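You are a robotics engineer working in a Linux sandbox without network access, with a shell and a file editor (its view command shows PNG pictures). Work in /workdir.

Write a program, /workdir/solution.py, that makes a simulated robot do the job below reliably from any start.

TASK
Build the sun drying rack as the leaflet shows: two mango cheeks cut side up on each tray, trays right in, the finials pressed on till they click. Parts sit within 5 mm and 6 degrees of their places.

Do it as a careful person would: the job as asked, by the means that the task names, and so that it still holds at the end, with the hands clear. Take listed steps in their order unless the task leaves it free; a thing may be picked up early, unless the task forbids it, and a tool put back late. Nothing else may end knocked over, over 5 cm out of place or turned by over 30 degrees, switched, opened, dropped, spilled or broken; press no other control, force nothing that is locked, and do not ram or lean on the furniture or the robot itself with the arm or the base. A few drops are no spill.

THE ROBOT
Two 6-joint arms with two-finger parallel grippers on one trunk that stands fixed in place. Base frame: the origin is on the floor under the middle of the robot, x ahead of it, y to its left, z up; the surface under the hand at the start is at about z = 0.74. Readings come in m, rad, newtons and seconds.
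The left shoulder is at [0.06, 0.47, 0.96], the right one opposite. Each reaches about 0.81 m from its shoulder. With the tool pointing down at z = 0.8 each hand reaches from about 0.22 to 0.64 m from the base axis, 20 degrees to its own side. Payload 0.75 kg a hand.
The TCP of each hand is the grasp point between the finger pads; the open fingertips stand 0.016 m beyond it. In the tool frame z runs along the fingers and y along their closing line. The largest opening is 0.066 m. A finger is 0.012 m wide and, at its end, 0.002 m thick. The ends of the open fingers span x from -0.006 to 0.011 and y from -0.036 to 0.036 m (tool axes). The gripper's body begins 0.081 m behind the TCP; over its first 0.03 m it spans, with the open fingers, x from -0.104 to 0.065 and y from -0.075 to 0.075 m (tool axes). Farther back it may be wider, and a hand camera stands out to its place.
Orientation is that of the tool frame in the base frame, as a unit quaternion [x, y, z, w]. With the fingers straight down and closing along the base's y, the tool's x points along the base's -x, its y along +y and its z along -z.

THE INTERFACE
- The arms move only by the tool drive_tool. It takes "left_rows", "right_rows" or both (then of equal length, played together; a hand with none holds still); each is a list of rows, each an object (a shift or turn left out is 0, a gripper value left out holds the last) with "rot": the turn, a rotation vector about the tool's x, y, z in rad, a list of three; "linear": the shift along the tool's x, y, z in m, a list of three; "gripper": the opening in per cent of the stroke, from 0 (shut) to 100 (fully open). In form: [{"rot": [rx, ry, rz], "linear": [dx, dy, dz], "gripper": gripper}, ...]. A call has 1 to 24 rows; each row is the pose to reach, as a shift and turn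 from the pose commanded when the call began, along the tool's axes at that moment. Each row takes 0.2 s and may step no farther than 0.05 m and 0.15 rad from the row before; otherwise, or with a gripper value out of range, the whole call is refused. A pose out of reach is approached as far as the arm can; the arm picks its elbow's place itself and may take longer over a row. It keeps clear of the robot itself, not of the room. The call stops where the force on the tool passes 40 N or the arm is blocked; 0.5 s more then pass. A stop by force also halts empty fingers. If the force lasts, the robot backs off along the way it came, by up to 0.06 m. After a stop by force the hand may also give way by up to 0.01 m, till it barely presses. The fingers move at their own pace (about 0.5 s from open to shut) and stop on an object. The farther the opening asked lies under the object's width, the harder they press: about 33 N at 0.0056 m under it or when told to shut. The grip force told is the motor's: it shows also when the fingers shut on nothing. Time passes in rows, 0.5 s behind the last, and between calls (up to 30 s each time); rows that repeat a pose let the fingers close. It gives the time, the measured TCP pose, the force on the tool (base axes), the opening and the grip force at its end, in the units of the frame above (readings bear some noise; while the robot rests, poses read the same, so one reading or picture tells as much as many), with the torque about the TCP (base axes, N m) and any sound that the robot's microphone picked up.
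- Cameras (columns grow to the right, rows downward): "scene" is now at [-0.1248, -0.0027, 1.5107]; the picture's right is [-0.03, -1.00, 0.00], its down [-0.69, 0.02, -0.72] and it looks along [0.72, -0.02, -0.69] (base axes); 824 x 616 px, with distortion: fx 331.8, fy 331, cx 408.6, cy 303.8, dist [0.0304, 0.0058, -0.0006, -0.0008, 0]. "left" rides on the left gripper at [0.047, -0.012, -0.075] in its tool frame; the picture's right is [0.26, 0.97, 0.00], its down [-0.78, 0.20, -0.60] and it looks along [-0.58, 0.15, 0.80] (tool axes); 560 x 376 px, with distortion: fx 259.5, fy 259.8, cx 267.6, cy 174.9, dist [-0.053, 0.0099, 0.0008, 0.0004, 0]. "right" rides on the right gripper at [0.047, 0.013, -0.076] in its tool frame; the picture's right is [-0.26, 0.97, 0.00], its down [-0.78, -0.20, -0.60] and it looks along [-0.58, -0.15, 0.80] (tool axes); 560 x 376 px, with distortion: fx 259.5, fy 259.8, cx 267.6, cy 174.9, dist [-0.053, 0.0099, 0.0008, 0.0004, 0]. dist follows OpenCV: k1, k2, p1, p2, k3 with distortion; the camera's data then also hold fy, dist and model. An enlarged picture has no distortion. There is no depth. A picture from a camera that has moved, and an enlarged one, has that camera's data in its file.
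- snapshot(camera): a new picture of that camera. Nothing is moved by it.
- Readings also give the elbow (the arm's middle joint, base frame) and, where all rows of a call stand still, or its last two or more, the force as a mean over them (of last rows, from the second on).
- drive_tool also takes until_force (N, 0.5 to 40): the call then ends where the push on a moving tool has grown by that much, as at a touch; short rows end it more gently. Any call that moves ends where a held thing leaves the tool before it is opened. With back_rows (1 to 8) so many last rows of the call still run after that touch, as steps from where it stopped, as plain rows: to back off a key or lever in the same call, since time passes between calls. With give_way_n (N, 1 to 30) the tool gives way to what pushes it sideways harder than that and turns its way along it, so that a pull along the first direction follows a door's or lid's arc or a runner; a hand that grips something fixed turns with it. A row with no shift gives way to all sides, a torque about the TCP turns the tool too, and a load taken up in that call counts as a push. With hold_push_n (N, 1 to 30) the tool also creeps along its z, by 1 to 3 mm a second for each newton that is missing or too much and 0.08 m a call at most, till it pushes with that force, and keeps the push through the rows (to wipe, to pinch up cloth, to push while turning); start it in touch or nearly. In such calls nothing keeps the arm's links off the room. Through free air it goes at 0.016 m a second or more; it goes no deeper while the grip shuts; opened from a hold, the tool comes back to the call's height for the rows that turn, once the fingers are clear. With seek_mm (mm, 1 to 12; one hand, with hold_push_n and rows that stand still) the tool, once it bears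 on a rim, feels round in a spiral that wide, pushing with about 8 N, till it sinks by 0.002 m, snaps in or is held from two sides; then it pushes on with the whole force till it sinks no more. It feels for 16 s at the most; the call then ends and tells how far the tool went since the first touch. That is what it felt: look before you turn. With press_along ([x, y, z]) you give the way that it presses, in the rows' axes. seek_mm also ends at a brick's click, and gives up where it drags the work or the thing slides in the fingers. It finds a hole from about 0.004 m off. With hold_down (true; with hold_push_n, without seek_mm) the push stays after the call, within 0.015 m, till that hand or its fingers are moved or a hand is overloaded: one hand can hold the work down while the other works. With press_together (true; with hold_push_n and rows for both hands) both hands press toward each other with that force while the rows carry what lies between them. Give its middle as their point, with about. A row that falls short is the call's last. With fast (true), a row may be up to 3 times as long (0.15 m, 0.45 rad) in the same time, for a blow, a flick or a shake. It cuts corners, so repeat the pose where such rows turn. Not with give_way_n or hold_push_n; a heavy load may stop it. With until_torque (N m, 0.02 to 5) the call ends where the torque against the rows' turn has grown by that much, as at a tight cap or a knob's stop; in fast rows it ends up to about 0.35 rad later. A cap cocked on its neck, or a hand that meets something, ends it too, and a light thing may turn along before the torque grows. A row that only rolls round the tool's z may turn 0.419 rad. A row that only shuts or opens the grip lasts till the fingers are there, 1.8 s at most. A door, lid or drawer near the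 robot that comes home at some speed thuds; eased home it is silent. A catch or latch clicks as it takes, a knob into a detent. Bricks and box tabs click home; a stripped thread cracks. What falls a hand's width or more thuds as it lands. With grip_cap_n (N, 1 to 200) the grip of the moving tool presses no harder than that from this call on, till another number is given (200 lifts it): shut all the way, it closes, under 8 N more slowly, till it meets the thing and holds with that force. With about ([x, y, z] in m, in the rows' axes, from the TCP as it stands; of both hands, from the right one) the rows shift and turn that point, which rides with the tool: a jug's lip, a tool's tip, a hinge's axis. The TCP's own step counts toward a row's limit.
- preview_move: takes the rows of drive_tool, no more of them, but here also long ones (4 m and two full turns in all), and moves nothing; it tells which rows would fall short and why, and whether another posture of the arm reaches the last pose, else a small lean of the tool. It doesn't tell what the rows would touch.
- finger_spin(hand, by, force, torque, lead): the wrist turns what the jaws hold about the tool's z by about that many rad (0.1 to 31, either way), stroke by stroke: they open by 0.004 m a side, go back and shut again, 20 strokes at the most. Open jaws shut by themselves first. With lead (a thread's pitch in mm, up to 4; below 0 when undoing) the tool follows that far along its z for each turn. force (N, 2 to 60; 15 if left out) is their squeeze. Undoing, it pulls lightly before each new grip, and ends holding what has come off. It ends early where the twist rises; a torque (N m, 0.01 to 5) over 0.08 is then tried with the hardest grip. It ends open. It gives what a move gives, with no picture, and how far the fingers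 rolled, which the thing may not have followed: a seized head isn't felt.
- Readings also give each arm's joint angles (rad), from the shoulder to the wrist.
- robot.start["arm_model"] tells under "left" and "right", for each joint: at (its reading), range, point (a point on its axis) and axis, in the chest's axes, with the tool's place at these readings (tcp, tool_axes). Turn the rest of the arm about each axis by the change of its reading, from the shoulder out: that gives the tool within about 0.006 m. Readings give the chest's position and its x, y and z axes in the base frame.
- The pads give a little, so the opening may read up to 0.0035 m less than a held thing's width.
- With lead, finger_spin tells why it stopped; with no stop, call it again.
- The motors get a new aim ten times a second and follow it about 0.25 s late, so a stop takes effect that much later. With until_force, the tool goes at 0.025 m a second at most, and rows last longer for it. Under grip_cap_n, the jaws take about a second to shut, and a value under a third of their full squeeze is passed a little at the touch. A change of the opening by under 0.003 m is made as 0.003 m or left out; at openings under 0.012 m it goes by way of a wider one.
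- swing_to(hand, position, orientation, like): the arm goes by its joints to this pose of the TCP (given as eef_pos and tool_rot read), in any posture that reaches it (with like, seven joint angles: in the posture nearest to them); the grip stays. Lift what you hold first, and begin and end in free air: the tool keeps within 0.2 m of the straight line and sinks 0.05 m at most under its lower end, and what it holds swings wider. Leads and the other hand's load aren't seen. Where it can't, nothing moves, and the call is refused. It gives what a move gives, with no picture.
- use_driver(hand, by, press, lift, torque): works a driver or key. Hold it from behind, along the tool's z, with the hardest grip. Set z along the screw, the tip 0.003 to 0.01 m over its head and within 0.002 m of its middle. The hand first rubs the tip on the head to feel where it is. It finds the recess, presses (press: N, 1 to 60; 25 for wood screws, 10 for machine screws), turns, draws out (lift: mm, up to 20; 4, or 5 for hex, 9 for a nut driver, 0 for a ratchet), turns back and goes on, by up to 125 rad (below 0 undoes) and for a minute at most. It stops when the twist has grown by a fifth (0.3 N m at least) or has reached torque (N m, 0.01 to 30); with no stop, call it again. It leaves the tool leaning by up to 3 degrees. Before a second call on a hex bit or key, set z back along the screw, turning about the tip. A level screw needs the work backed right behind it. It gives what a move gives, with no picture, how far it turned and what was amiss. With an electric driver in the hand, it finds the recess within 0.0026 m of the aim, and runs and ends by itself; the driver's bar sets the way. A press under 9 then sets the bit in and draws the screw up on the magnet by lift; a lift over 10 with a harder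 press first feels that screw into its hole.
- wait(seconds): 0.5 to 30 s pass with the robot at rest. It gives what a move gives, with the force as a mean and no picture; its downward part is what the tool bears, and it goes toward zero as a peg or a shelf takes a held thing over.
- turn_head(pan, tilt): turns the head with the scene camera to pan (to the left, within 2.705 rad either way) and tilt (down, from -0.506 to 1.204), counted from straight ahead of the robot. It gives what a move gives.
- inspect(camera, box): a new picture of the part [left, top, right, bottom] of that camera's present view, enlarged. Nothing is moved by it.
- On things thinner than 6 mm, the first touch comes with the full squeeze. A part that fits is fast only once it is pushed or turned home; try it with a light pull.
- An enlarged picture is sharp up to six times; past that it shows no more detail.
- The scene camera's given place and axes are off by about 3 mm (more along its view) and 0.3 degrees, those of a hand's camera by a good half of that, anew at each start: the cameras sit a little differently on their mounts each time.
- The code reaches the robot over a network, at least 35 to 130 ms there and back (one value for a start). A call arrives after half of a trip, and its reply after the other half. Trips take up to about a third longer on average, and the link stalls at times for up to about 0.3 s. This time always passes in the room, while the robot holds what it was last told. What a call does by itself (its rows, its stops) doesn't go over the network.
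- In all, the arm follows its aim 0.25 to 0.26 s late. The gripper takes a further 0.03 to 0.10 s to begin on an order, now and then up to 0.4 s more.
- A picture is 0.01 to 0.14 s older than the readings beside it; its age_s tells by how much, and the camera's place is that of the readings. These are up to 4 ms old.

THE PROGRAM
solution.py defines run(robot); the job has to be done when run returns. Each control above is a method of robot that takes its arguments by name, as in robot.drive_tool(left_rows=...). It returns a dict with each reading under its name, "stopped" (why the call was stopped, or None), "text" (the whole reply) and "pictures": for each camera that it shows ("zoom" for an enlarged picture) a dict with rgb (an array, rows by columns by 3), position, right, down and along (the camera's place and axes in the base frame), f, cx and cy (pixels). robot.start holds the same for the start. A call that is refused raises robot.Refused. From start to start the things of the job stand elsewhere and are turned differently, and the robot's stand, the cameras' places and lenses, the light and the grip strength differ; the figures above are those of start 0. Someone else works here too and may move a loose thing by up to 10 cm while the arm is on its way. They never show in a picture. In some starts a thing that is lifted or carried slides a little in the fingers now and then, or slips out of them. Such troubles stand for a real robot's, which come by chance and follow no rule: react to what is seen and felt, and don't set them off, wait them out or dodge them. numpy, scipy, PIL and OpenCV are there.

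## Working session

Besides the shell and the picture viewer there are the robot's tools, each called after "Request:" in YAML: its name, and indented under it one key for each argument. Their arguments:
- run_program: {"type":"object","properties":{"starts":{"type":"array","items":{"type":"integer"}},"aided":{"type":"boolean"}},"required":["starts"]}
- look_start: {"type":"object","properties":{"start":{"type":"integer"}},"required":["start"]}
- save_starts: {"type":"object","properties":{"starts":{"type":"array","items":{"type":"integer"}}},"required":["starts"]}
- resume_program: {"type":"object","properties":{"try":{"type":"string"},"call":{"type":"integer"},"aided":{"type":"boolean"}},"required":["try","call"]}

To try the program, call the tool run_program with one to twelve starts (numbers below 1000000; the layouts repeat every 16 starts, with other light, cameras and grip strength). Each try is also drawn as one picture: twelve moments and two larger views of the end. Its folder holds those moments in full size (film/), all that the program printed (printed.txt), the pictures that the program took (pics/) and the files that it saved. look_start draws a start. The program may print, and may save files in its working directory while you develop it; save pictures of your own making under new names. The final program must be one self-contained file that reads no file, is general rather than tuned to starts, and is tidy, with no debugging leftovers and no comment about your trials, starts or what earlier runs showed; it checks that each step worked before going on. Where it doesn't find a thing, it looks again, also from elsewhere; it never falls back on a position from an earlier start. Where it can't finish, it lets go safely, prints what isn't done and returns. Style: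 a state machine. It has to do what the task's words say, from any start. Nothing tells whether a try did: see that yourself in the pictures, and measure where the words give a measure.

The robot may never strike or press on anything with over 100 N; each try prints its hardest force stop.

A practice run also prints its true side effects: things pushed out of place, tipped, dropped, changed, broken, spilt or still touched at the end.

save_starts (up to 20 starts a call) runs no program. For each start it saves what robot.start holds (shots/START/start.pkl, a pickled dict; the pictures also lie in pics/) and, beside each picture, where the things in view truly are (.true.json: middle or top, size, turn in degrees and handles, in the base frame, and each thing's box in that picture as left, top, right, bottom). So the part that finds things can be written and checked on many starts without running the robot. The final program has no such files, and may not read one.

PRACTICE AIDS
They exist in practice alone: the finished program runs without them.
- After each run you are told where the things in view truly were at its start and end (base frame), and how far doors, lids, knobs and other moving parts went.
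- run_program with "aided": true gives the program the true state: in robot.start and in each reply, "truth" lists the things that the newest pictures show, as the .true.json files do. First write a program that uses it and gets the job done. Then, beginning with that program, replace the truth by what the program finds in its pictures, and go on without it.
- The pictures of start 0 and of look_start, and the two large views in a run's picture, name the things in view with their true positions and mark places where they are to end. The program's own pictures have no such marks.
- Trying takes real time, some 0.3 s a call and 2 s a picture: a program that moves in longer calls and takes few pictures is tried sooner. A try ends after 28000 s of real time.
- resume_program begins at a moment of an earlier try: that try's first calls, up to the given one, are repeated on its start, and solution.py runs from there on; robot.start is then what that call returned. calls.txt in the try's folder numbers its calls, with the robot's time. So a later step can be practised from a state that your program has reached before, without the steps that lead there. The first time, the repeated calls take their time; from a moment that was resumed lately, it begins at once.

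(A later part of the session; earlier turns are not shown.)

```bash
cd /workdir && cat src/h_job.py src/g_build.py
```

```text
# ---------------------------------------------------------------- the state machine

MOST_STEPS, MOST_TROUBLES_IN_A_ROW, MOST_PRESSES = 130, 7, 5


class Job(Builder):
    """Each state is a method that does and checks one step; the next one follows from what the cameras last showed."""

    def __init__(self, robot):
        super().__init__(robot)
        self.trouble, self.ladder_place = None, None
        self.fitted = set()
        self.rack_in_doubt, self.rack_checked = False, False

    def next_state(self):
        """The method to run and its arguments, or None when the rack is finished."""
        if self.trouble:
            return self.recover,
        if not self.base:
            return self.survey,
        if self.rack_in_doubt:
            return self.check_rack,
        if self.holder():
            arm = self.holder()
            carries_on = arm.held.kind == "ladder" and self.ladder_place is not None
            return (self.stand_ladder, arm.held, self.ladder_place) if carries_on else (self.put_back, arm)
        if self.missing():
            return self.search,
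        for place in LADDER_PLACES:
            if not self.find("ladder", self.base.T @ place):
                return self.ladder_state(place)
        for level, place in enumerate(TRAY_PLACES):
            if not self.tray_done(place):
                return self.tray_state(level, place)
        if not self.find("roof", self.base.T @ ROOF_PLACE):
            return self.lay_roof,
        for pin, place in enumerate(FINIAL_PLACES):
            if not self.finial_on(place):
                return self.set_finial, pin
            if pin not in self.home and self.presses[pin] < MOST_PRESSES:
                return self.press_finial, pin
        return None if self.rack_checked else (self.check_rack,)

    def ladder_state(self, place):
        """A fallen ladder goes first: to its place or into a holder, after being laid on the base if no one grip serves."""
        spare = sorted(self.spare_ladders(), key=lambda ladder: norm(ladder.at - self.base.at) - tilt_of(ladder.T))
        ways = [(ladder, target) for ladder in spare for target in [place] + self.holder_places() * ladder.fallen
                if self.is_free(target, ladder)]
        for ladder, self.ladder_place in ways:
            if self.plan(ladder, self.base.T @ self.ladder_place):
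                return self.stand_ladder, ladder, self.ladder_place
        for ladder, self.ladder_place in ways:
            if not ladder.fallen:
                return self.stand_ladder, ladder, self.ladder_place
            plans = self.stopover(ladder, self.base.T @ self.ladder_place)
            if plans:
                self.ladder_place = None
                return self.move, ladder, plans[0]
        raise Trouble("no way to bring a ladder to its place", *spare)

    def tray_state(self, level, place):
        """A tray is fitted first, then drawn out to where the fingers have room for its cheeks, and slid in again."""
        (blocking, area), tray = self.in_the_way(), self.tray_on(place)
        if tray and tray.is_at(self.base.T @ place, 0.03) and not self.empty_places(tray):
            return self.push_in, tray, place
        if blocking:
            return self.move_aside, blocking, [area]
        if tray:
            self.fitted.add(level)
            return self.draw_out, tray
        tray = self.nearest("tray", area.T)
        if level not in self.fitted or not self.empty_places(tray):
            return self.slide_in, tray, place
        if not tray.is_at(area.T, 0.012, 8):
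            return self.bring_tray, tray
        astray = [cheek for cheek in self.riders(tray) if not any(cheek.is_at(T) for T in tray.T @ CHEEK_PLACES)]
        empty = self.empty_places(tray)
        if len(astray) > 1 or astray and not empty:
            return self.move_aside, astray, [area]
        cheek = astray[0] if astray else self.nearest("cheek", tray.T @ empty[0])
        return self.lay_cheek, tray, min(empty, key=lambda place: norm(apply(tray.T, place[:3, 3]) - cheek.at)), cheek

    def empty_places(self, tray):
        return [place for place in CHEEK_PLACES if not self.find("cheek", tray.T @ place)]

    def tray_done(self, place):
        tray = self.find("tray", self.base.T @ place)
        return tray and not self.empty_places(tray)

    def search(self):
        for look in (self.look_near_lost, self.look_round):
            views = self.missing() and look()
            if views:
                self.find_again(views)
        if self.missing():
            raise Trouble(f"a {self.missing()[0]} was not found")
        self.lost = []

    def recover(self):
        """Takes the hands clear of what they may touch, and forgets the parts that are lost or may have been knocked."""
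        lost = list(self.trouble.lost)
        if any(part.kind == "ladder" for part in lost):
            lost, self.rack_in_doubt = lost + self.spare_ladders(), True
        for arm in (self.left, self.right):
            if self.base and np.all(np.abs(apply(inv(self.base.T), arm.tool()[:3, 3])) < (0.13, 0.12, 0.25)):
                self.rack_in_doubt = True
            with suppress(Trouble):
                if not arm.held and arm.opening > 0.003 and arm.reply[arm.hand + "_gripper_force"] > 2:
                    arm.set_fingers(arm.opening + 0.01)
                if arm.held or self.gap(arm.balls()) < 0.02:
                    self.withdraw(arm)
        self.lost += [part for part in self.parts if part in lost and part not in {**self.left.load, **self.right.load}]
        self.parts = [part for part in self.parts if part not in self.lost]

    def undone(self):
        if not self.base:
            return ["the whole rack"]
        steps = [("a ladder", self.find("ladder", self.base.T @ place)) for place in LADDER_PLACES]
        steps += [(f"tray {level + 1} with its cheeks", self.tray_done(place)) for level, place in enumerate(TRAY_PLACES)]
        steps += [("the roof", self.find("roof", self.base.T @ ROOF_PLACE))]
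        steps += [("a finial", self.finial_on(place) and pin in self.home) for pin, place in enumerate(FINIAL_PLACES)]
        return [name for name, done in steps if not done]

    def let_go(self, arm):
        """Puts the held part back, or else lowers it onto whatever lies under it."""
        with suppress(Trouble):
            return self.put_back(arm)
        if arm.held:
            with suppress(Trouble):
                self.move_held(arm, self.resting(arm.held.kind, arm.held.T), 0.025, free=False, until_force=12)
        if arm.held:
            self.release(arm, arm.held.T)

    def finish(self):
        """Lets go of whatever is still held, takes the hands away and says what is not done."""
        for arm in 2 * (self.left, self.right):
            with suppress(Exception):
                if arm.held:
                    self.let_go(arm)
                self.rest(arm)
        print("Not done: " + ", ".join(self.undone()) if self.undone() else "The rack is built.")

    def run(self):
        troubles = 0
        for _ in range(MOST_STEPS):
            action = None
            try:
                action, *arguments = self.next_state() or (None,)
                if not action:
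                    break
                checkpoint(self, action.__name__)
                action(*arguments)
                self.trouble = None
                troubles *= action in (self.recover, self.search, self.check_rack, self.put_back)
            except Exception as error:
                log("TROUBLE", self.robot.n, error if isinstance(error, Trouble) else "BUG " + traceback.format_exc())
                self.trouble, troubles = error if isinstance(error, Trouble) else Trouble(repr(error)), troubles + 1
            if troubles > MOST_TROUBLES_IN_A_ROW and action == self.recover:
                break
            self.rack_checked = action == self.check_rack
            self.rack_in_doubt &= not self.rack_checked
            if "pop" in self.left.sounds + self.right.sounds:
                self.home, self.rack_in_doubt = set(), True
            self.left.sounds, self.right.sounds = [], []
        self.finish()


# ---------------------------------------------------------------- the leaflet's steps

# Places in the base's frame, and the cheeks' places in a tray's frame.
LADDER_PLACES = [planar(0, 0.065, 0.010), planar(0, -0.065, 0.010, np.pi)]
TRAY_PLACES = [shift(-0.017, 0, 0.038 + 0.046 * level) for level in range(3)]
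ROOF_PLACE = shift(z=0.174)
FINIAL_PLACES = [shift(x, y, 0.184) for x in (0.046, -0.046) for y in (-0.065, 0.065)]
LOADING_PLACE = shift(x=-0.167)
CHEEK_PLACES = [shift(0.017, y, 0.004) for y in (0.027, -0.027)]
PIN_TOP, PEG = 0.195, 0.013
TRAY_END = 0.0695 * EX
# The spread of each kind's pose in its place.
PLAY = {"ladder": np.array([0.0015, 0.0015, 0.003, 0.015, 0.015, 0.01]),
        "tray": np.array([0.004, 0.001, 0.0005, 0.003, 0.003, 0.01]),
        "roof": np.array([0.0015, 0.0015, 0.003, 0.015, 0.015, 0.01]),
        "finial": np.array([0.001, 0.001, 0.003, 0.01, 0.01, 0])}
# A finial that is home stands lower than this over the roof's underside; one that was heard to click is given some grace.
FINIAL_HOME, GRACE = 0.0103, 0.00025
FIRM_PRESS = 24


class Builder(Hands):
    """The single steps of the assembly."""

    def __init__(self, robot):
        super().__init__(robot)
        self.home, self.pressed, self.presses = set(), set(), Counter()

    def find(self, kind, T, *limits):
        """The part of this kind that lies at T, or None."""
        return next((part for part in self.all(kind) if part.is_at(T, *limits)), None)

    def nearest(self, kind, T):
        if not self.loose(kind):
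            raise Trouble(f"a {kind} lies where it can't be taken from")
        return min(self.loose(kind), key=lambda part: norm(part.at - T[:3, 3]))

    def hover(self, arm, place, offset, distance, *lines):
        """Brings the held part near its place, and the other camera to sight lines (heading, elevation) on it.

        Returns the points that are worth watching."""
        self.carry(arm, self.base.T @ offset @ place)
        points = np.r_[corners(arm.held), corners(arm.held, self.base.T @ place)]
        self.watch(arm, points, [(SIDE[arm.hand] * heading, elevation, distance) for heading, elevation in lines])
        return points

    def enter(self, arm, onto, place, mates, points):
        """Lowers the held part past the place where its mates (pegs or holes) meet those of the part onto.

        Where it comes to rest on their chamfers, it is eased towards their middle."""
        middle = shift(*np.mean(mates, 0))
        for _ in range(3):
            self.align(arm, onto, shift(z=0.004) @ place, points, 0.0013, middle, height=0.45)
            self.move_held(arm, onto.T @ shift(z=-0.008) @ place, 0.02, free=False)
            for depth in (0.009, 0.010, 0.011, None):
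                self.watch(arm, points)
                log("  entered", mm(inv(onto.T @ place) @ arm.held.T), arm.reply[arm.hand + "_wrist_force"])
                off = apply(inv(onto.T) @ arm.held.T, mates) - apply(place, mates)
                if off[:, 2].max() < -0.0035 and norm(off[:, :2], axis=1).max() < 0.003:
                    return
                if not depth or norm(off[:, :2], axis=1).max() > 0.004:
                    break
                arm.nudge(onto.T @ shift(*-0.7 * off.mean(0)[:2], -depth) @ place @ inv(arm.grip), free=False)
            self.lift(arm, 0.016)
        raise Trouble(f"the {arm.held.kind} does not go into its place")

    def leave_at(self, arm, place, points):
        """Lets the held part go, and looks with both cameras whether it is in its place."""
        part = arm.held
        self.release(arm, self.base.T @ place, 0.012)
        count, share = self.locate([self.picture(self.other(arm), points), self.picture(arm)], {part: PLAY[part.kind]})
        log("  confirm", self.robot.n, part.kind, count, round(share, 2), mm(inv(self.base.T @ place) @ part.T))
        if share < 0.4 or not part.is_at(self.base.T @ place):
            raise Trouble(f"the {part.kind} is not in its place")

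    def point_at(self, part, touches, offset, choice=0):
        """Brings the fingertips of one hand near the part, for one of the touches. Returns the arm and the touch."""
        plans = self.options(part, part.T, touches)
        if not plans:
            raise Trouble(f"the {part.kind} is out of the fingertips' reach")
        _, arm, touch, _, _ = plans[choice % len(plans)]
        self.make_way(arm, part.T @ touch.T)
        self.travel(arm, part.T @ offset @ touch.T, touch.opening)
        self.recheck(part, self.picture(arm), 0.25)
        return arm, touch

    # -- ladders

    def fetch_ladder(self, ladder, goal):
        """Lifts a ladder. One that has to turn round is stood on the mat half way, between the loosened fingers."""
        if self.plan(ladder, goal):
            return self.fetch(ladder, goal)

        def swings(first, second):
            same = first.arm is second.arm and first.grasp.T[:3, 1] @ second.grasp.T[:3, 1] > 0.9
            return same and first.arm.line(second.there @ first.grasp.T, second.there @ second.grasp.T)

        first, second = self.stopover(ladder, goal, GRASPS["rung"], swings) or (None, None)
        if not first:
            raise Trouble("no way to turn the ladder round", ladder)
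        arm = first.arm
        log("turn via", mm(inv(self.base.T) @ first.there), mm(first.grasp.T), mm(second.grasp.T))
        self.pick(arm, ladder, first.grasp)
        self.lift(arm, 0.028)
        self.lower(arm, first.there)
        arm.load = {}
        arm.set_fingers(arm.width + 0.005)
        ladder.T = planar(*ladder.at[:2], MAT_Z, yaw_of(ladder.T))
        arm.slide(ladder.T @ second.grasp.T, 0.07)
        arm.settle(ladder.T @ second.grasp.T, 0.002)
        self.close_on(arm, ladder, second.grasp)
        self.lift(arm, 0.028)
        return arm

    def spare_ladders(self):
        return [ladder for ladder in self.all("ladder") if not any(map(ladder.is_at, self.base.T @ LADDER_PLACES))]

    def holder_places(self):
        """The places of a ladder in the holders, either way round."""
        return [inv(self.base.T) @ holder.T @ IN_HOLDER @ planar(0, 0, 0, turn)
                for turn in (np.pi, 0) for holder in self.all("holder")]

    def is_free(self, place, ladder):
        ignore = (ladder, *self.all("base", "holder", "mat"))
        return self.gap(placed(self.base.T @ place, ladder.shape.balls), ignore) > 0

    def stand_ladder(self, ladder, place):
        arm = self.holder() or self.fetch_ladder(ladder, self.base.T @ place)
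        lines = ((15, 20), (70, 20)) if place[1, 3] * SIDE[arm.hand] < 0 else ((0, 30), (32, 18))
        points = self.hover(arm, place, shift(z=0.024), 0.28, *lines)
        self.enter(arm, self.base, shift(z=PEG) @ place, [-0.046 * EX, 0.046 * EX], points)
        self.move_held(arm, self.base.T @ shift(z=-0.001) @ place, 0.02, free=False)
        self.leave_at(arm, place, points)

    # -- trays and cheeks

    def in_the_way(self):
        """The small parts that lie on the loading place."""
        area = Part("tray", self.base.T @ LOADING_PLACE)
        found = []
        for part in self.loose("cheek") + self.loose("finial"):
            balls = placed(inv(area.T) @ part.T, part.shape.balls) * [1, 1, 0, 0]
            if area.shape.distance(balls[:, :3], balls[:, 3], 1) < 0.010:
                found.append(part)
        return found, area

    def tray_on(self, place):
        """The tray whose far end lies on these ledges, however far in, or None."""
        offsets = ((tray, apply(inv(self.base.T @ place) @ tray.T, TRAY_END) - 0.02 * EX) for tray in self.all("tray"))
        return next((tray for tray, offset in offsets if np.all(np.abs(offset) < (0.065, 0.025, 0.02))), None)

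    def bring_tray(self, tray):
        place = self.base.T @ LOADING_PLACE
        self.set_down(self.fetch(tray, place), place)

    def slide_in(self, tray, place):
        """Takes the tray by its knob and slides it along the ledges till its front bar meets the posts."""
        if not self.plan(tray, self.base.T @ place):
            self.bring_tray(tray)
        arm = self.fetch(tray, self.base.T @ place)
        points = self.hover(arm, place, shift(-0.127, 0, 0.003), 0.26, (40, 40), (80, 15))
        self.align(arm, self.base, place @ shift(-0.115, 0, 0.003), points, 0.0016, shift(x=0.065))
        for x, z in ((-0.075, 0.003), (-0.012, 0.002), (0, 0.0005), (0.0005, 0)):
            self.move_held(arm, self.base.T @ place @ shift(x, 0, z), 0.04, free=False)
            self.watch(arm, points)
            depth = apply(inv(self.base.T @ place), tray.at)[0]
            log("  in", x, mm(inv(self.base.T @ place) @ tray.T), arm.reply[arm.hand + "_wrist_force"])
            if depth < x - 0.008:
                raise Trouble("the tray sticks")
            if depth > -0.0015:
                break
        self.leave_at(arm, place, points)

    def push_in(self, tray, place):
        """Pushes on the knob of a tray that stands out a little, with the tip of the shut fingers."""
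        arm, touch = self.point_at(tray, GRASPS["tray front"], shift(x=-0.018))
        arm.settle(tray.T @ shift(x=-0.008) @ touch.T, 0.0015)
        for beyond in (0.0005, 0.002, 0.004):
            arm.slide(self.base.T @ place @ shift(x=beyond) @ touch.T, 0.02, free=False)
            reached = apply(inv(self.base.T @ place) @ arm.tool() @ inv(touch.T), 0 * EX)[0]
            log("  pushed", beyond, reached)
            if reached > -0.001:
                break
        arm.slide(self.base.T @ place @ shift(x=-0.02) @ touch.T, 0.04, free=False)
        self.shift_with_riders(tray, self.base.T @ place)
        self.check_rack()
        if not tray.is_at(self.base.T @ place):
            raise Trouble("the tray does not go right in")

    def draw_out(self, tray):
        """Draws the tray out of the rack and sets it on the loading place."""
        place = self.base.T @ LOADING_PLACE
        plan = self.plan(tray, place)
        if not plan:
            raise Trouble("the tray's knob is out of reach")
        self.check_bare(self.other(plan.arm), tray, place)
        self.pick(plan.arm, tray, plan.grasp)
        tray.origins = [place]
        level = planar(*apply(tray.T, TRAY_END), yaw_of(tray.T)) @ shift(*-TRAY_END)
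        self.move_held(plan.arm, level @ shift(-0.004, 0, 0.003), 0.03, free=False)
        self.withdraw(plan.arm)
        self.put_down(plan.arm, place)

    def withdraw(self, arm):
        """Takes the hand clear: with a tray that is between the ladders to the front, else upwards."""
        x, y, z = apply(inv(self.base.T), (arm.held or self.base).at)
        if arm.held in self.all("tray") and x > -0.135 and abs(y) < 0.02 and z > BASE_TOP:
            self.move_held(arm, self.base.T @ shift(-0.177, 0, z + 0.001), 0.05, free=False)
        else:
            self.back_off(arm, (0.03, 0), (0.02, 0.015), (0.01, 0.025), free=False)

    def lay_cheek(self, tray, place, cheek):
        self.put_down(self.fetch(cheek, tray.T @ place), tray.T @ place, tray)

    # -- roof and finials

    def ladder_at(self, side):
        """The ladder on the left (side > 0) or on the right, and the base's frame counted from it."""
        place = LADDER_PLACES[int(side < 0)]
        return self.find("ladder", self.base.T @ place), inv(place)

    def lay_roof(self):
        """The ladders may lean, so the roof is tipped and threaded onto the pins of one, then of the other."""
        arm = self.fetch(self.all("roof")[0], self.base.T @ ROOF_PLACE)
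        first = SIDE[arm.hand]
        points = self.hover(arm, ROOF_PLACE, shift(z=0.036), 0.25, (65, 30))
        for side in (first, -first):
            ladder, frame = self.ladder_at(side)
            tipped = shift(0, 0.065 * side, PIN_TOP) @ pose(rx(rad(5) * -first)) @ shift(y=-0.065 * side)
            self.enter(arm, ladder, frame @ tipped, [(x, 0.065 * side, 0) for x in (-0.046, 0.046)], points)
        self.move_held(arm, self.base.T @ shift(z=0.008) @ ROOF_PLACE, 0.02, free=False)
        self.move_held(arm, self.base.T @ ROOF_PLACE, 0.02, free=False)
        self.leave_at(arm, ROOF_PLACE, points)

    def finial_on(self, place):
        return self.find("finial", self.base.T @ shift(z=0.003) @ place, 0.008, 25)

    def set_finial(self, pin):
        """Sets a finial on the pin, where it rests just short of its seat."""
        self.pressed.discard(pin)
        self.home.discard(pin)
        place = FINIAL_PLACES[pin]
        side = np.sign(place[1, 3])
        spare = [part for part in self.all("finial") if part not in map(self.finial_on, FINIAL_PLACES)]
        finial = max(spare, key=lambda part: part.at[2] + 0.1 * side * part.at[1])
        arm = self.fetch(finial, self.base.T @ place)
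        points = self.hover(arm, place, shift(z=0.023), 0.20, (75, 20))
        ladder, frame = self.ladder_at(side)
        self.enter(arm, ladder, frame @ shift(z=PIN_TOP - place[2, 3]) @ place, [0 * EZ], points)
        self.leave_at(arm, place, points)
        if arm.snapped:
            self.pressed.add(pin)
            self.home.add(pin)

    def press_finial(self, pin):
        """Presses the finial till it clicks, with the fingertips a little apart so that its round top keeps them centred."""
        place = FINIAL_PLACES[pin]
        finial, (ladder, frame) = self.finial_on(place), self.ladder_at(place[1, 3])
        finial.T = ladder.T @ frame @ place @ shift(z=0.0013)
        self.presses[pin] += 1
        arm, touch = self.point_at(finial, GRASPS["finial top"], shift(z=0.018), 2 * (self.presses[pin] - 1))
        T = finial.T @ touch.T
        log("press", arm.hand, mm(inv(self.base.T) @ T))
        for _ in range(2):
            self.touch_down(arm, T)
            force, slid = (0, 0 * EZ) if arm.sounds else arm.press(finial.at)
            if arm.sounds or force >= FIRM_PRESS:
                self.pressed.add(pin)
            if arm.sounds:
                break
            T = shift(*np.clip(-0.6 * slid[:2], -0.0015, 0.0015)) @ T
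        if not arm.snapped:
            raise Trouble("the finial did not click")
        self.home.add(pin)
        self.back_off(arm, (0.02, 0.005), (0.012, 0.02))

    @staticmethod
    def touch_down(arm, T):
        """Lowers the fingertips to T from just above, and does it over if they land beside it."""
        for _ in range(3):
            arm.slide(shift(z=0.006) @ T, 0.04)
            arm.settle(shift(z=0.006) @ T, 0.0012)
            arm.slide(T, 0.02, free=False)
            log("  touch", mm(inv(T) @ arm.tool()))
            if arm.sounds or arm.miss(T) < 0.0022:
                break

    def check_rack(self):
        """Looks at the rack from both sides and measures how it stands, how far in its trays are and how low its finials."""
        points = np.r_[corners(self.base), corners(self.base, shift(z=0.18) @ self.base.T)]
        views = []
        for arm in (self.left, self.right):
            with suppress(Trouble):
                self.rest(self.other(arm))
                views += self.views_of(arm, points, [(-SIDE[arm.hand] * heading, 28, 0.36) for heading in (15, 55)])
        if not views:
            raise Trouble("the rack can't be looked at")
        self.locate(views, {self.base: AT_REST})
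        parts = self.racked("ladder", "tray", "roof", "finial")
        shares = fit(views, self.parts, {part: PLAY[part.kind] for part in parts}, (0.0003, 0.001), borne=self.borne)
        log("  rack", self.robot.n, mm(inv(self.all("mat")[0].T) @ self.base.T), [(p.kind, shares[p][0], round(float(shares[p][1]), 2), mm(inv(self.base.T) @ p.T)) for p in parts])
        heights = {pin: apply(inv(roof.T), finial.at)[2] for roof in self.racked("roof")
                   for pin, finial in enumerate(map(self.finial_on, FINIAL_PLACES)) if finial}
        self.home = {pin for pin in self.pressed if heights.get(pin, 1) < FINIAL_HOME + GRACE * (pin in self.home)}
        log("  heights", {k: round(float(v) * 1e3, 2) for k, v in heights.items()}, self.pressed, self.home)
        gone = [part for part in parts if shares[part][0] > 25 and shares[part][1] < 0.3]
        if gone:
            raise Trouble(f"a {gone[0].kind} is no longer in the rack", *gone, *(r for part in gone for r in self.riders(part)))
```

```bash
cd /workdir && cat src/f_skills.py
```

```text
# ---------------------------------------------------------------- handling parts

# The spread of a part's pose between the pads (tool axes); a finial turns there most easily.
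PADS = shift(0.002, 0, 0.010)
IN_HAND = {kind: np.array([0.003, 0.0015, 0.003, 0.03, 0.25 if kind == "finial" else 0.06, 0.03]) for kind in KIT}
GRIP_FORCE = {"cheek": 4}
FULL_FORCE = 200
# The least bend of the elbow that leaves reach for corrections.
ELBOW_AT_GOAL = 0.64


class Grasp:
    """A tool pose in a part's frame: point lies depth behind the fingertips and below their middle line (all in mm)."""

    def __init__(self, point, R, depth, width, cost=0.0, slack=14, below=0):
        self.T = pose(R, np.array(point) / 1000) @ shift(-0.002 - below / 1000, 0, depth / 1000 - 0.016)
        self.width, self.cost = width / 1000, cost
        self.opening = min(STROKE, (width + slack) / 1000)


def make_grasps():
    leans = [(lean, spin) for lean in range(-60, 61, 5) for spin in (0, 180)]
    return {
        "pin": [Grasp((-46, 0, 175), fingers(yaw, lean), 7, 7.4, abs(lean - 40) / 40 + abs(yaw - 20) / 60)
                for yaw in range(0, 61, 10) for lean in range(30, 76, 5)],
        "rung": [Grasp((0, 0, 154), fingers(0, lean, spin), 11, 14, abs(lean) / 60) for lean, spin in leans],
        "face": [Grasp((0, 0, 154.2), fingers(side + lean, 90, spin + 90), 4.5 - abs(lean) / 20, 17.5, 1 + abs(lean) / 60, 13)
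                 for lean, spin in leans for side in (90, -90) if lean % 10 == 0],
        "tray": [Grasp((-57.5, 0, 11), fingers(0, lean, spin), 6 - abs(lean) / 30, 20, abs(lean - 20) / 100 + spin / 400)
                 for lean, spin in leans],
        "tray rim": [Grasp((x, y, 10), fingers(0, lean, spin), 6 - abs(lean) / 8, 4, 2 + abs(x) / 50, 12)
                     for x in (0, -15, 30) for y in (-55, 55) for lean, spin in leans if lean in (-15, 0, 15)],
        "cheek": [Grasp((x, 0, 20), fingers(0, lean, spin), 8, width, abs(lean) / 40 + abs(x) / 10, 12)
                  for x, width in ((0, 42), (13, 41), (-13, 41), (22, 37), (-22, 37)) for lean, spin in leans
                  if not x or lean % 15 == 0],
        "roof": [Grasp((0, 0, 21), fingers(yaw, lean, spin), 7 - abs(lean) / 30, width, abs(lean) / 100, 12)
                 for lean, spin in leans for yaw, width in ((0, 48), (90, 13))],
        "finial": [Grasp((0, 0, 13.5), fingers(yaw, lean), 6 - lean / 30, 20, lean / 60)
                   for yaw in range(0, 360, 15) for lean in (0, 15, 30, 40, 45, 50, 54, 57, 66, 75)]
        + [Grasp((0, 0, 7.5), fingers(yaw, lean, spin), 4.5, 20, 1) for yaw in range(0, 360, 15)
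           for lean in (125, 135, 145) for spin in (0, 180)],
        "tray front": [Grasp((-69.5, 0, 9), fingers(yaw, lean), 0, 0, abs(lean - 60) / 30 + abs(yaw) / 40, 0, -5)
                       for yaw in range(-30, 31, 15) for lean in range(45, 81, 5)],
        "finial top": [Grasp((0, 0, 20), fingers(yaw, lean), 0, 0, abs(lean - 45) / 30, 8, 6)
                       for yaw in range(0, 360, 15) for lean in (35, 45, 52, 58, 63, 68)],
    }


GRASPS = make_grasps()
GRASPS["ladder"] = GRASPS["pin"] + GRASPS["rung"] + GRASPS["face"]
Plan = namedtuple("Plan", "cost arm grasp here there")


def strain(q):
    """A cost for postures that are nearly stretched or have a nearly straight wrist."""
    return max(0, 0.8 - q[2]) * 6 + max(0, 0.3 - q[4]) * 6


def drawn_back(tool, up, back):
    """The tool's pose moved back along the fingers, and upwards as far as that keeps them off what lies between them."""
    return tool @ shift(*up * tool[2, :3] * [1, 0, 1] - back * EZ)


def footprint(image, shape, T, corner):
    """Draws what the shape at T covers from above into a map with that corner."""
    cells = (apply(T, shape.points)[:, :2] - corner) / MAP_STEP
    return cv2.fillConvexPoly(image, cv2.convexHull(np.round(cells[:, ::-1]).astype(np.int32)), 1)


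class Hands(World):
    """Picking up, carrying, watching and putting down."""

    # -- choosing how

    def reach_cost(self, arm, part, T, grasp, elbow=0.5):
        """What it costs to hold the part by the grasp at T and above it, with the elbow bent that much; may be infinite."""
        qs = []
        for up in (0, 0.025):
            qs.append(arm.joints_for(shift(z=up) @ T @ grasp.T))
            if qs[-1] is None or qs[-1][2] < elbow or np.any((qs[-1] < JOINT_LOW + 0.12) | (qs[-1] > JOINT_HIGH - 0.04)):
                return np.inf
        balls = arm.balls(qs[0], grasp.opening)
        body, moving = balls[2 * len(FINGER_BALLS):], (part, *self.riders(part))
        gap = min(self.gap(body, moving), part.shape.distance(apply(inv(T), body[:, :3]), body[:, 3], 1),
                  self.gap(balls, (*moving, *self.all("mat"))) + 0.003)
        return max(strain(q) + arm.dread(q) for q in qs) + max(0, 0.010 - gap) * 100 if gap > 0.002 else np.inf

    def options(self, part, T, grasps=None, elbow=0.5):
        """Every way to hold the part at T, the cheapest first."""
        plans = (Plan(grasp.cost + self.reach_cost(arm, part, T, grasp, elbow), arm, grasp, T, T)
                 for arm in (self.right, self.left) for grasp in grasps or GRASPS[part.kind])
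        return sorted((plan for plan in plans if plan.cost < np.inf), key=lambda plan: plan.cost)

    def cheapest(self, part, plans, T):
        """The cheapest of the plans whose hold also serves with the part at T and on the way between, or None."""
        best, least = None, np.inf
        for cost, arm, grasp, here, _ in plans:
            for there in part.like_poses(T) if cost < least else ():
                turn = norm(untwist(inv(here) @ there)[3:])
                total = cost + 0.1 * turn + self.reach_cost(arm, part, there, grasp)
                ends = [shift(z=0.025) @ P @ grasp.T for P in (here, there)]
                if total < least and not (turn < rad(170) and arm.line(*ends, inv(grasp.T))):
                    total += np.inf if part.kind in KEPT_LEVEL else 1.5
                if total < least and all(self.approach(arm, part, P, grasp) is not None for P in (here, there)):
                    best, least = Plan(total, arm, grasp, here, there), total
        return best

    def plan(self, part, goal, grasps=None):
        """How to take the part from where it is (there) to the goal (here) in one grip, or None."""
        return self.cheapest(part, self.options(part, goal, grasps, ELBOW_AT_GOAL), part.T)

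    def free_places(self, part, turn_step, towards, keep_off=(), attitude=np.eye(4)):
        """Clear poses on the mat for the part, those that lie on the way from it towards a point first."""
        taken = 1 - footprint(np.zeros(MAP_SIZE, np.uint8), SHAPES["mat"], self.base.T, MAP_CORNER)
        for other in (*self.parts, *keep_off):
            if other is not part and other.kind != "mat":
                footprint(taken, other.shape, other.T, MAP_CORNER)
        clear = cv2.distanceTransform(1 - taken, cv2.DIST_L2, 5) * MAP_STEP
        found, symmetry = [], part.symmetry if tilt_of(attitude) < 0.1 else 1
        for yaw in yaw_of(self.base.T) + rad(np.arange(0, 360 / symmetry, turn_step)):
            outline = footprint(np.zeros((121, 121), np.uint8), part.shape, planar(0, 0, 0, yaw) @ attitude, -60 * MAP_STEP)
            cells = cv2.erode(clear, outline).reshape(26, 10, 52, 10).transpose(0, 2, 1, 3).reshape(26, 52, 100)
            for i, j in np.argwhere(cells.max(2) >= 0.012):
                at = MAP_CORNER + MAP_STEP * (np.array([i, j]) * 10 + divmod(cells[i, j].argmax(), 10))
                detour = norm(at - part.at[:2]) + 1.5 * norm(at - towards[:2])
                found.append((detour - 8 * min(cells[i, j].max(), 0.03), planar(*at, MAT_Z, yaw) @ attitude))
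        return [T for _, T in sorted(found, key=lambda item: item[0])]

    def spots_for(self, part, towards):
        """Where the part may be set down for a while: on the mat, a finial also on the roof, and a fallen ladder on the base."""
        if part.kind == "ladder" and part.fallen:
            spots = [self.base.T @ planar(x, y, BASE_TOP, rad(yaw)) @ attitude for x in (-0.03, -0.01)
                     for y in (-0.05, -0.02, 0.02) for yaw in range(0, 360, 30) for attitude in LADDER_LAID_FLAT]
            return [T for T in spots if self.gap(placed(T, part.shape.balls), (part, self.base)) > 0.008]
        if part.kind == "finial" and tilt_of(part.T) > rad(135):
            return self.free_places(part, 45, towards, attitude=FINIAL_ON_ITS_SIDE)
        perches = [roof.T @ shift(0, y, 0.009) for roof in self.racked("roof") for y in (0.065, -0.065) if part.kind == "finial"]
        return self.free_places(part, 30, towards) + perches

    def stopover(self, part, goal, grasps=None, suits=lambda first, second: True):
        """Plans from where the part is to a spot where it can change grips, and from the goal back to that spot; or None."""
        starts, ends, found = self.options(part, part.T, grasps), self.options(part, goal, grasps, ELBOW_AT_GOAL), []
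        for spot in self.spots_for(part, goal[:3, 3]) if starts else ():
            second = self.cheapest(part, ends, spot)
            first = second and self.cheapest(part, [plan for plan in starts if suits(plan, second)], spot)
            if first:
                found.append((first.cost + second.cost + 0.05 * len(found), first, second))
                if len(found) > 10:
                    break
        return min(found, key=lambda item: item[0])[1:] if found else None

    # -- taking and leaving

    def fetch(self, part, goal):
        """Lifts the part with a grip that serves at the goal, after setting it down once if it needs that."""
        plan = self.plan(part, goal)
        if not plan:
            plans = self.stopover(part, goal)
            if plans:
                self.move(part, plans[0])
            else:
                self.make_room(part)
            plan = self.plan(part, goal)
        if not plan:
            raise Trouble(f"no grip on the {part.kind} serves", part)
        part.T = plan.there
        self.pick(plan.arm, part, plan.grasp)
        self.lift(plan.arm, 0.028)
        return plan.arm

    def move(self, part, plan):
        self.pick(plan.arm, part, plan.grasp)
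        self.lift(plan.arm, 0.028)
        self.set_down(plan.arm, plan.there)

    def move_aside(self, parts, keep_off):
        """Sets one of the parts down on a free place."""
        for allowance in (1, np.inf):
            for part in parts:
                starts = self.options(part, part.T, GRASPS[part.kind] + GRASPS.get(part.kind + " rim", []))
                for spot in self.free_places(part, 45, part.at, keep_off)[:150] if starts else ():
                    plan = self.cheapest(part, starts, spot)
                    if plan and plan.cost < starts[0].cost + allowance:
                        return self.move(part, plan)
        raise Trouble(f"a {parts[0].kind} can't be moved out of the way", *parts)

    def make_room(self, part):
        """Parts a part from what hems in the place where it is gripped, by moving that or the part itself."""
        spot = (part.T @ GRASPS[part.kind][0].T)[:3, 3]
        gaps = {other: other.shape.distance(apply(inv(other.T), [spot]), np.zeros(1), 1)
                for other in self.loose(*KIT) if other is not part and other.kind != "ladder"}
        neighbours = sorted((other for other in gaps if gaps[other] < 0.05), key=gaps.get)
        self.move_aside([*neighbours, part], [Part("tray", planar(*spot))])

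    def approach(self, arm, part, T, grasp):
        """The pose that the fingers come from to the part at T: back along the tool and above it. None if there is no room."""
        tool, ignore = T @ grasp.T, (part, *self.riders(part), *self.all("mat"))
        for up, back in ((0.016, 0.026), (0.03, 0.01), (0.006, 0.035), (0.035, 0), (0.024, 0)):
            near = drawn_back(tool, up, back)
            path = arm.line(tool, near)
            if path and min(self.gap(arm.balls(q, grasp.opening), ignore) for q in path) > -0.002:
                return near

    def pick(self, arm, part, grasp):
        """Closes the fingers on the part, after one more look from close by."""
        near = self.approach(arm, part, part.T, grasp)
        if near is None:
            raise Trouble(f"no room to reach the {part.kind}")
        self.make_way(arm, part.T @ grasp.T)
        self.travel(arm, near, grasp.opening)
        log("pick", part.kind, arm.hand, "grasp", mm(grasp.T))
        self.recheck(part, self.picture(arm))
        T = part.T @ grasp.T
        arm.slide(between(T, arm.tool(arm.goal), 0.5), 0.05)
        arm.settle(between(T, arm.tool(arm.goal), 1), 0.002, tries=1)
        arm.slide(T, 0.03)
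        arm.settle(T, 0.002, tries=2)
        log("  at grasp", mm(inv(T) @ arm.tool()))
        self.close_on(arm, part, grasp)

    def close_on(self, arm, part, grasp):
        """Shuts the fingers and notes how the part lies in them: they centre it and turn it along their pads."""
        riders = {rider: inv(part.T) @ rider.T for rider in self.riders(part)}
        arm.set_fingers(0, GRIP_FORCE.get(part.kind, FULL_FORCE))
        log("  closed", arm.opening, arm.reply[arm.hand + "_gripper_force"], mm(inv(part.T @ grasp.T) @ arm.tool()))
        if abs(arm.opening + 0.0015 - grasp.width) > 0.004:
            arm.set_fingers(grasp.opening)
            raise Trouble(f"the fingers missed the {part.kind}", part, *riders)
        grip = twist(untwist(inv(arm.tool()) @ part.T @ grasp.T) * [1, 0, 1, 0.5, 1, 0.5]) @ inv(grasp.T)
        arm.load, arm.width = {part: grip, **{rider: grip @ T for rider, T in riders.items()}}, arm.opening
        part.origins, arm.grasp = [part.T], grasp
        arm.carry_along()

    def make_way(self, arm, T):
        """Sends the other arm to rest if it is near the arm with its tool at T."""
        q = arm.joints_for(T)
        if q is not None and apart(arm.balls(q, STROKE), self.other(arm).balls()) < 0.07:
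            self.rest(self.other(arm))

    @staticmethod
    def move_held(arm, T, speed=0.05, **options):
        """Moves the held part straight to T."""
        arm.slide(T @ inv(arm.grip), speed, **options)

    def lift(self, arm, height):
        self.move_held(arm, shift(z=height) @ arm.tool(arm.goal) @ arm.grip)

    def carry(self, arm, T):
        self.make_way(arm, T @ inv(arm.grip))
        self.travel(arm, T @ inv(arm.grip), speed=0.11)

    def lower(self, arm, T, onto=None):
        """Carries the held part over T, checks the grip and the part that it goes onto, and lowers it till it bears."""
        self.carry(arm, shift(z=0.02) @ T)
        view = self.picture(arm)
        self.measure(arm, [view], {})
        if onto:
            T = inv(onto.T) @ T
            self.recheck(onto, view)
            T = onto.T @ T
        self.move_held(arm, shift(z=0.006) @ T, 0.04)
        arm.settle(shift(z=0.006) @ T @ inv(arm.grip), 0.0015, arm.grip)
        self.move_held(arm, shift(z=-0.0005) @ T, 0.025, free=False)
        log("  lowered", mm(inv(T) @ arm.held.T), arm.reply[arm.hand + "_wrist_force"])

    def put_down(self, arm, T, onto=None):
        part = arm.held
        self.lower(arm, T, onto)
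        self.release(arm, pose(rz(yaw_of(part.T @ inv(T))) @ T[:3, :3], (*part.at[:2], T[2, 3])))
        self.recheck(part, self.picture(arm))
        log("  put", mm(inv(T) @ part.T))

    def set_down(self, arm, T):
        if T[2, 3] < MAT_Z + 0.015:
            self.check_bare(self.other(arm), arm.held, T)
        self.put_down(arm, T)

    def put_back(self, arm):
        """Sets the held part down where it was taken from, or else on a free spot that this grip can reach."""
        part, grasp = arm.held, copy(arm.grasp)
        grasp.T = inv(arm.grip)
        spots = [T for T in part.origins if tilt_of(T) < 0.05 and T[2, 3] < MAT_Z + 0.003]
        spots += [T for spot in self.spots_for(part, part.at) for T in part.like_poses(spot)]
        part.origins = []
        for T in spots:
            if self.reach_cost(arm, part, T, grasp, 0.6) < np.inf and (
                    part.kind not in KEPT_LEVEL or arm.line(arm.tool(), shift(z=0.02) @ T @ grasp.T, arm.grip)):
                return self.set_down(arm, T)
        raise Trouble(f"there is no place to set the {part.kind} down")

    def recheck(self, part, view, doubt=1.0):
        """Touches up the place of a part that lies at rest, and makes sure that it is still there."""
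        before, riders = part.T, self.riders(part)
        count, share = self.locate([view], {part: upright(part, doubt * AT_REST), **{rider: AT_REST / 3 for rider in riders}})
        log("  recheck", self.robot.n, part.kind, count, round(share, 2), mm(inv(before) @ part.T))
        if share < (0.5 if part.is_at(before, 0.005, 10) else 0.75) and count >= 12:
            raise Trouble(f"the {part.kind} is not where it was", part, *riders)

    def check_bare(self, eye, part, T):
        """Makes sure that nothing has come to lie on the mat where the part is to stand at T."""
        cells = np.argwhere(footprint(np.zeros(MAP_SIZE, np.uint8), part.shape, T, MAP_CORNER))
        points = np.c_[MAP_CORNER + MAP_STEP * cells, np.full(len(cells), MAT_Z)]
        try:
            view = self.views_from_home(eye, corners(part, T))[0]
        except Trouble:
            return
        self.locate([view])
        for known in self.all("base", *KIT):
            view.cover(corners(known), 0.004)
        strange = points[view.sees(points) & (norm(view.colours_at(view.project(points))[:, 1:], axis=1) > 0.22)]
        log("  bare", self.robot.n, len(points), view.sees(points).sum(), len(strange))
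        if len(strange) > 25:
            suspects = [other for other in self.loose(*KIT) if other is not part and norm(other.at - strange.mean(0)) < 0.17]
            raise Trouble("something has been moved", *suspects)

    def release(self, arm, T, slack=0.008):
        """Leaves the held part at T: opens the fingers a little and draws them off."""
        self.shift_with_riders(arm.held, T)
        arm.load = {}
        arm.set_fingers(min(STROKE, arm.width + slack), FULL_FORCE)
        self.back_off(arm, (0.016, 0.022), (0.026, 0.005), (0.006, 0.03))

    @staticmethod
    def back_off(arm, *steps, **options):
        """Takes the first of the steps (up, and back along the tool) that is in reach."""
        for up, back in steps:
            away = shift(z=up) @ arm.tool() @ shift(z=-back) if arm.held else drawn_back(arm.tool(), up, back)
            if arm.line(arm.tool(arm.goal), away):
                return arm.slide(away, 0.05, **options)

    # -- watching

    def measure(self, arm, views, free):
        """Fits what the arm holds to the views. With nothing else free, the grip is only touched up."""
        part, before = arm.held, arm.held.T
        arm.carry_along()
        spread = adjoint(inv(arm.grip) @ PADS) * IN_HAND[part.kind] * (1 if free else 0.2)
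        count, share = self.locate(views, {part: spread, **free})
        arm.note_load(arm.load)
        log("  measure", self.robot.n, count, round(share, 2), "moved", mm(inv(before) @ part.T), "bias", mm(inv(arm.tool()) @ inv(arm.bias) @ arm.tool()), *(("base", mm(inv(self.all("mat")[0].T) @ self.base.T)) if free else ()))
        if share < 0.35 and count > 20:
            raise Trouble(f"the {part.kind} is not seen in the fingers")

    def watch(self, arm, points, sights=()):
        """Measures how the held part lies, with its own hand's camera and the other one's; from new sights, the rack too."""
        views = self.views_of(self.other(arm), points, sights) + [self.picture(arm)]
        self.measure(arm, views, {part: AT_REST / 3 for part in (self.base, *self.riders(arm.held)) if sights})

    def align(self, arm, onto, place, points, within, about, height=1.0):
        """Brings the held part, or the frame about in it, to a place that is counted from the part onto."""
        miss = 0
        for _ in range(5):
            self.move_held(arm, onto.T @ place)
            arm.settle(onto.T @ place @ inv(arm.grip), 0.7 * within, arm.grip @ about, height=height)
            self.watch(arm, points)
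            log("  align", mm(inv(onto.T @ place) @ arm.held.T), [mm(inv(self.base.T) @ l.T) for l in self.racked("ladder")])
            before, miss = miss, arm.miss(onto.T @ place @ inv(arm.grip), arm.grip @ about, height)
            if miss < within:
                break
            if min(before, miss) > 0.0045:
                raise Trouble(f"something holds up the {arm.held.kind}")
```

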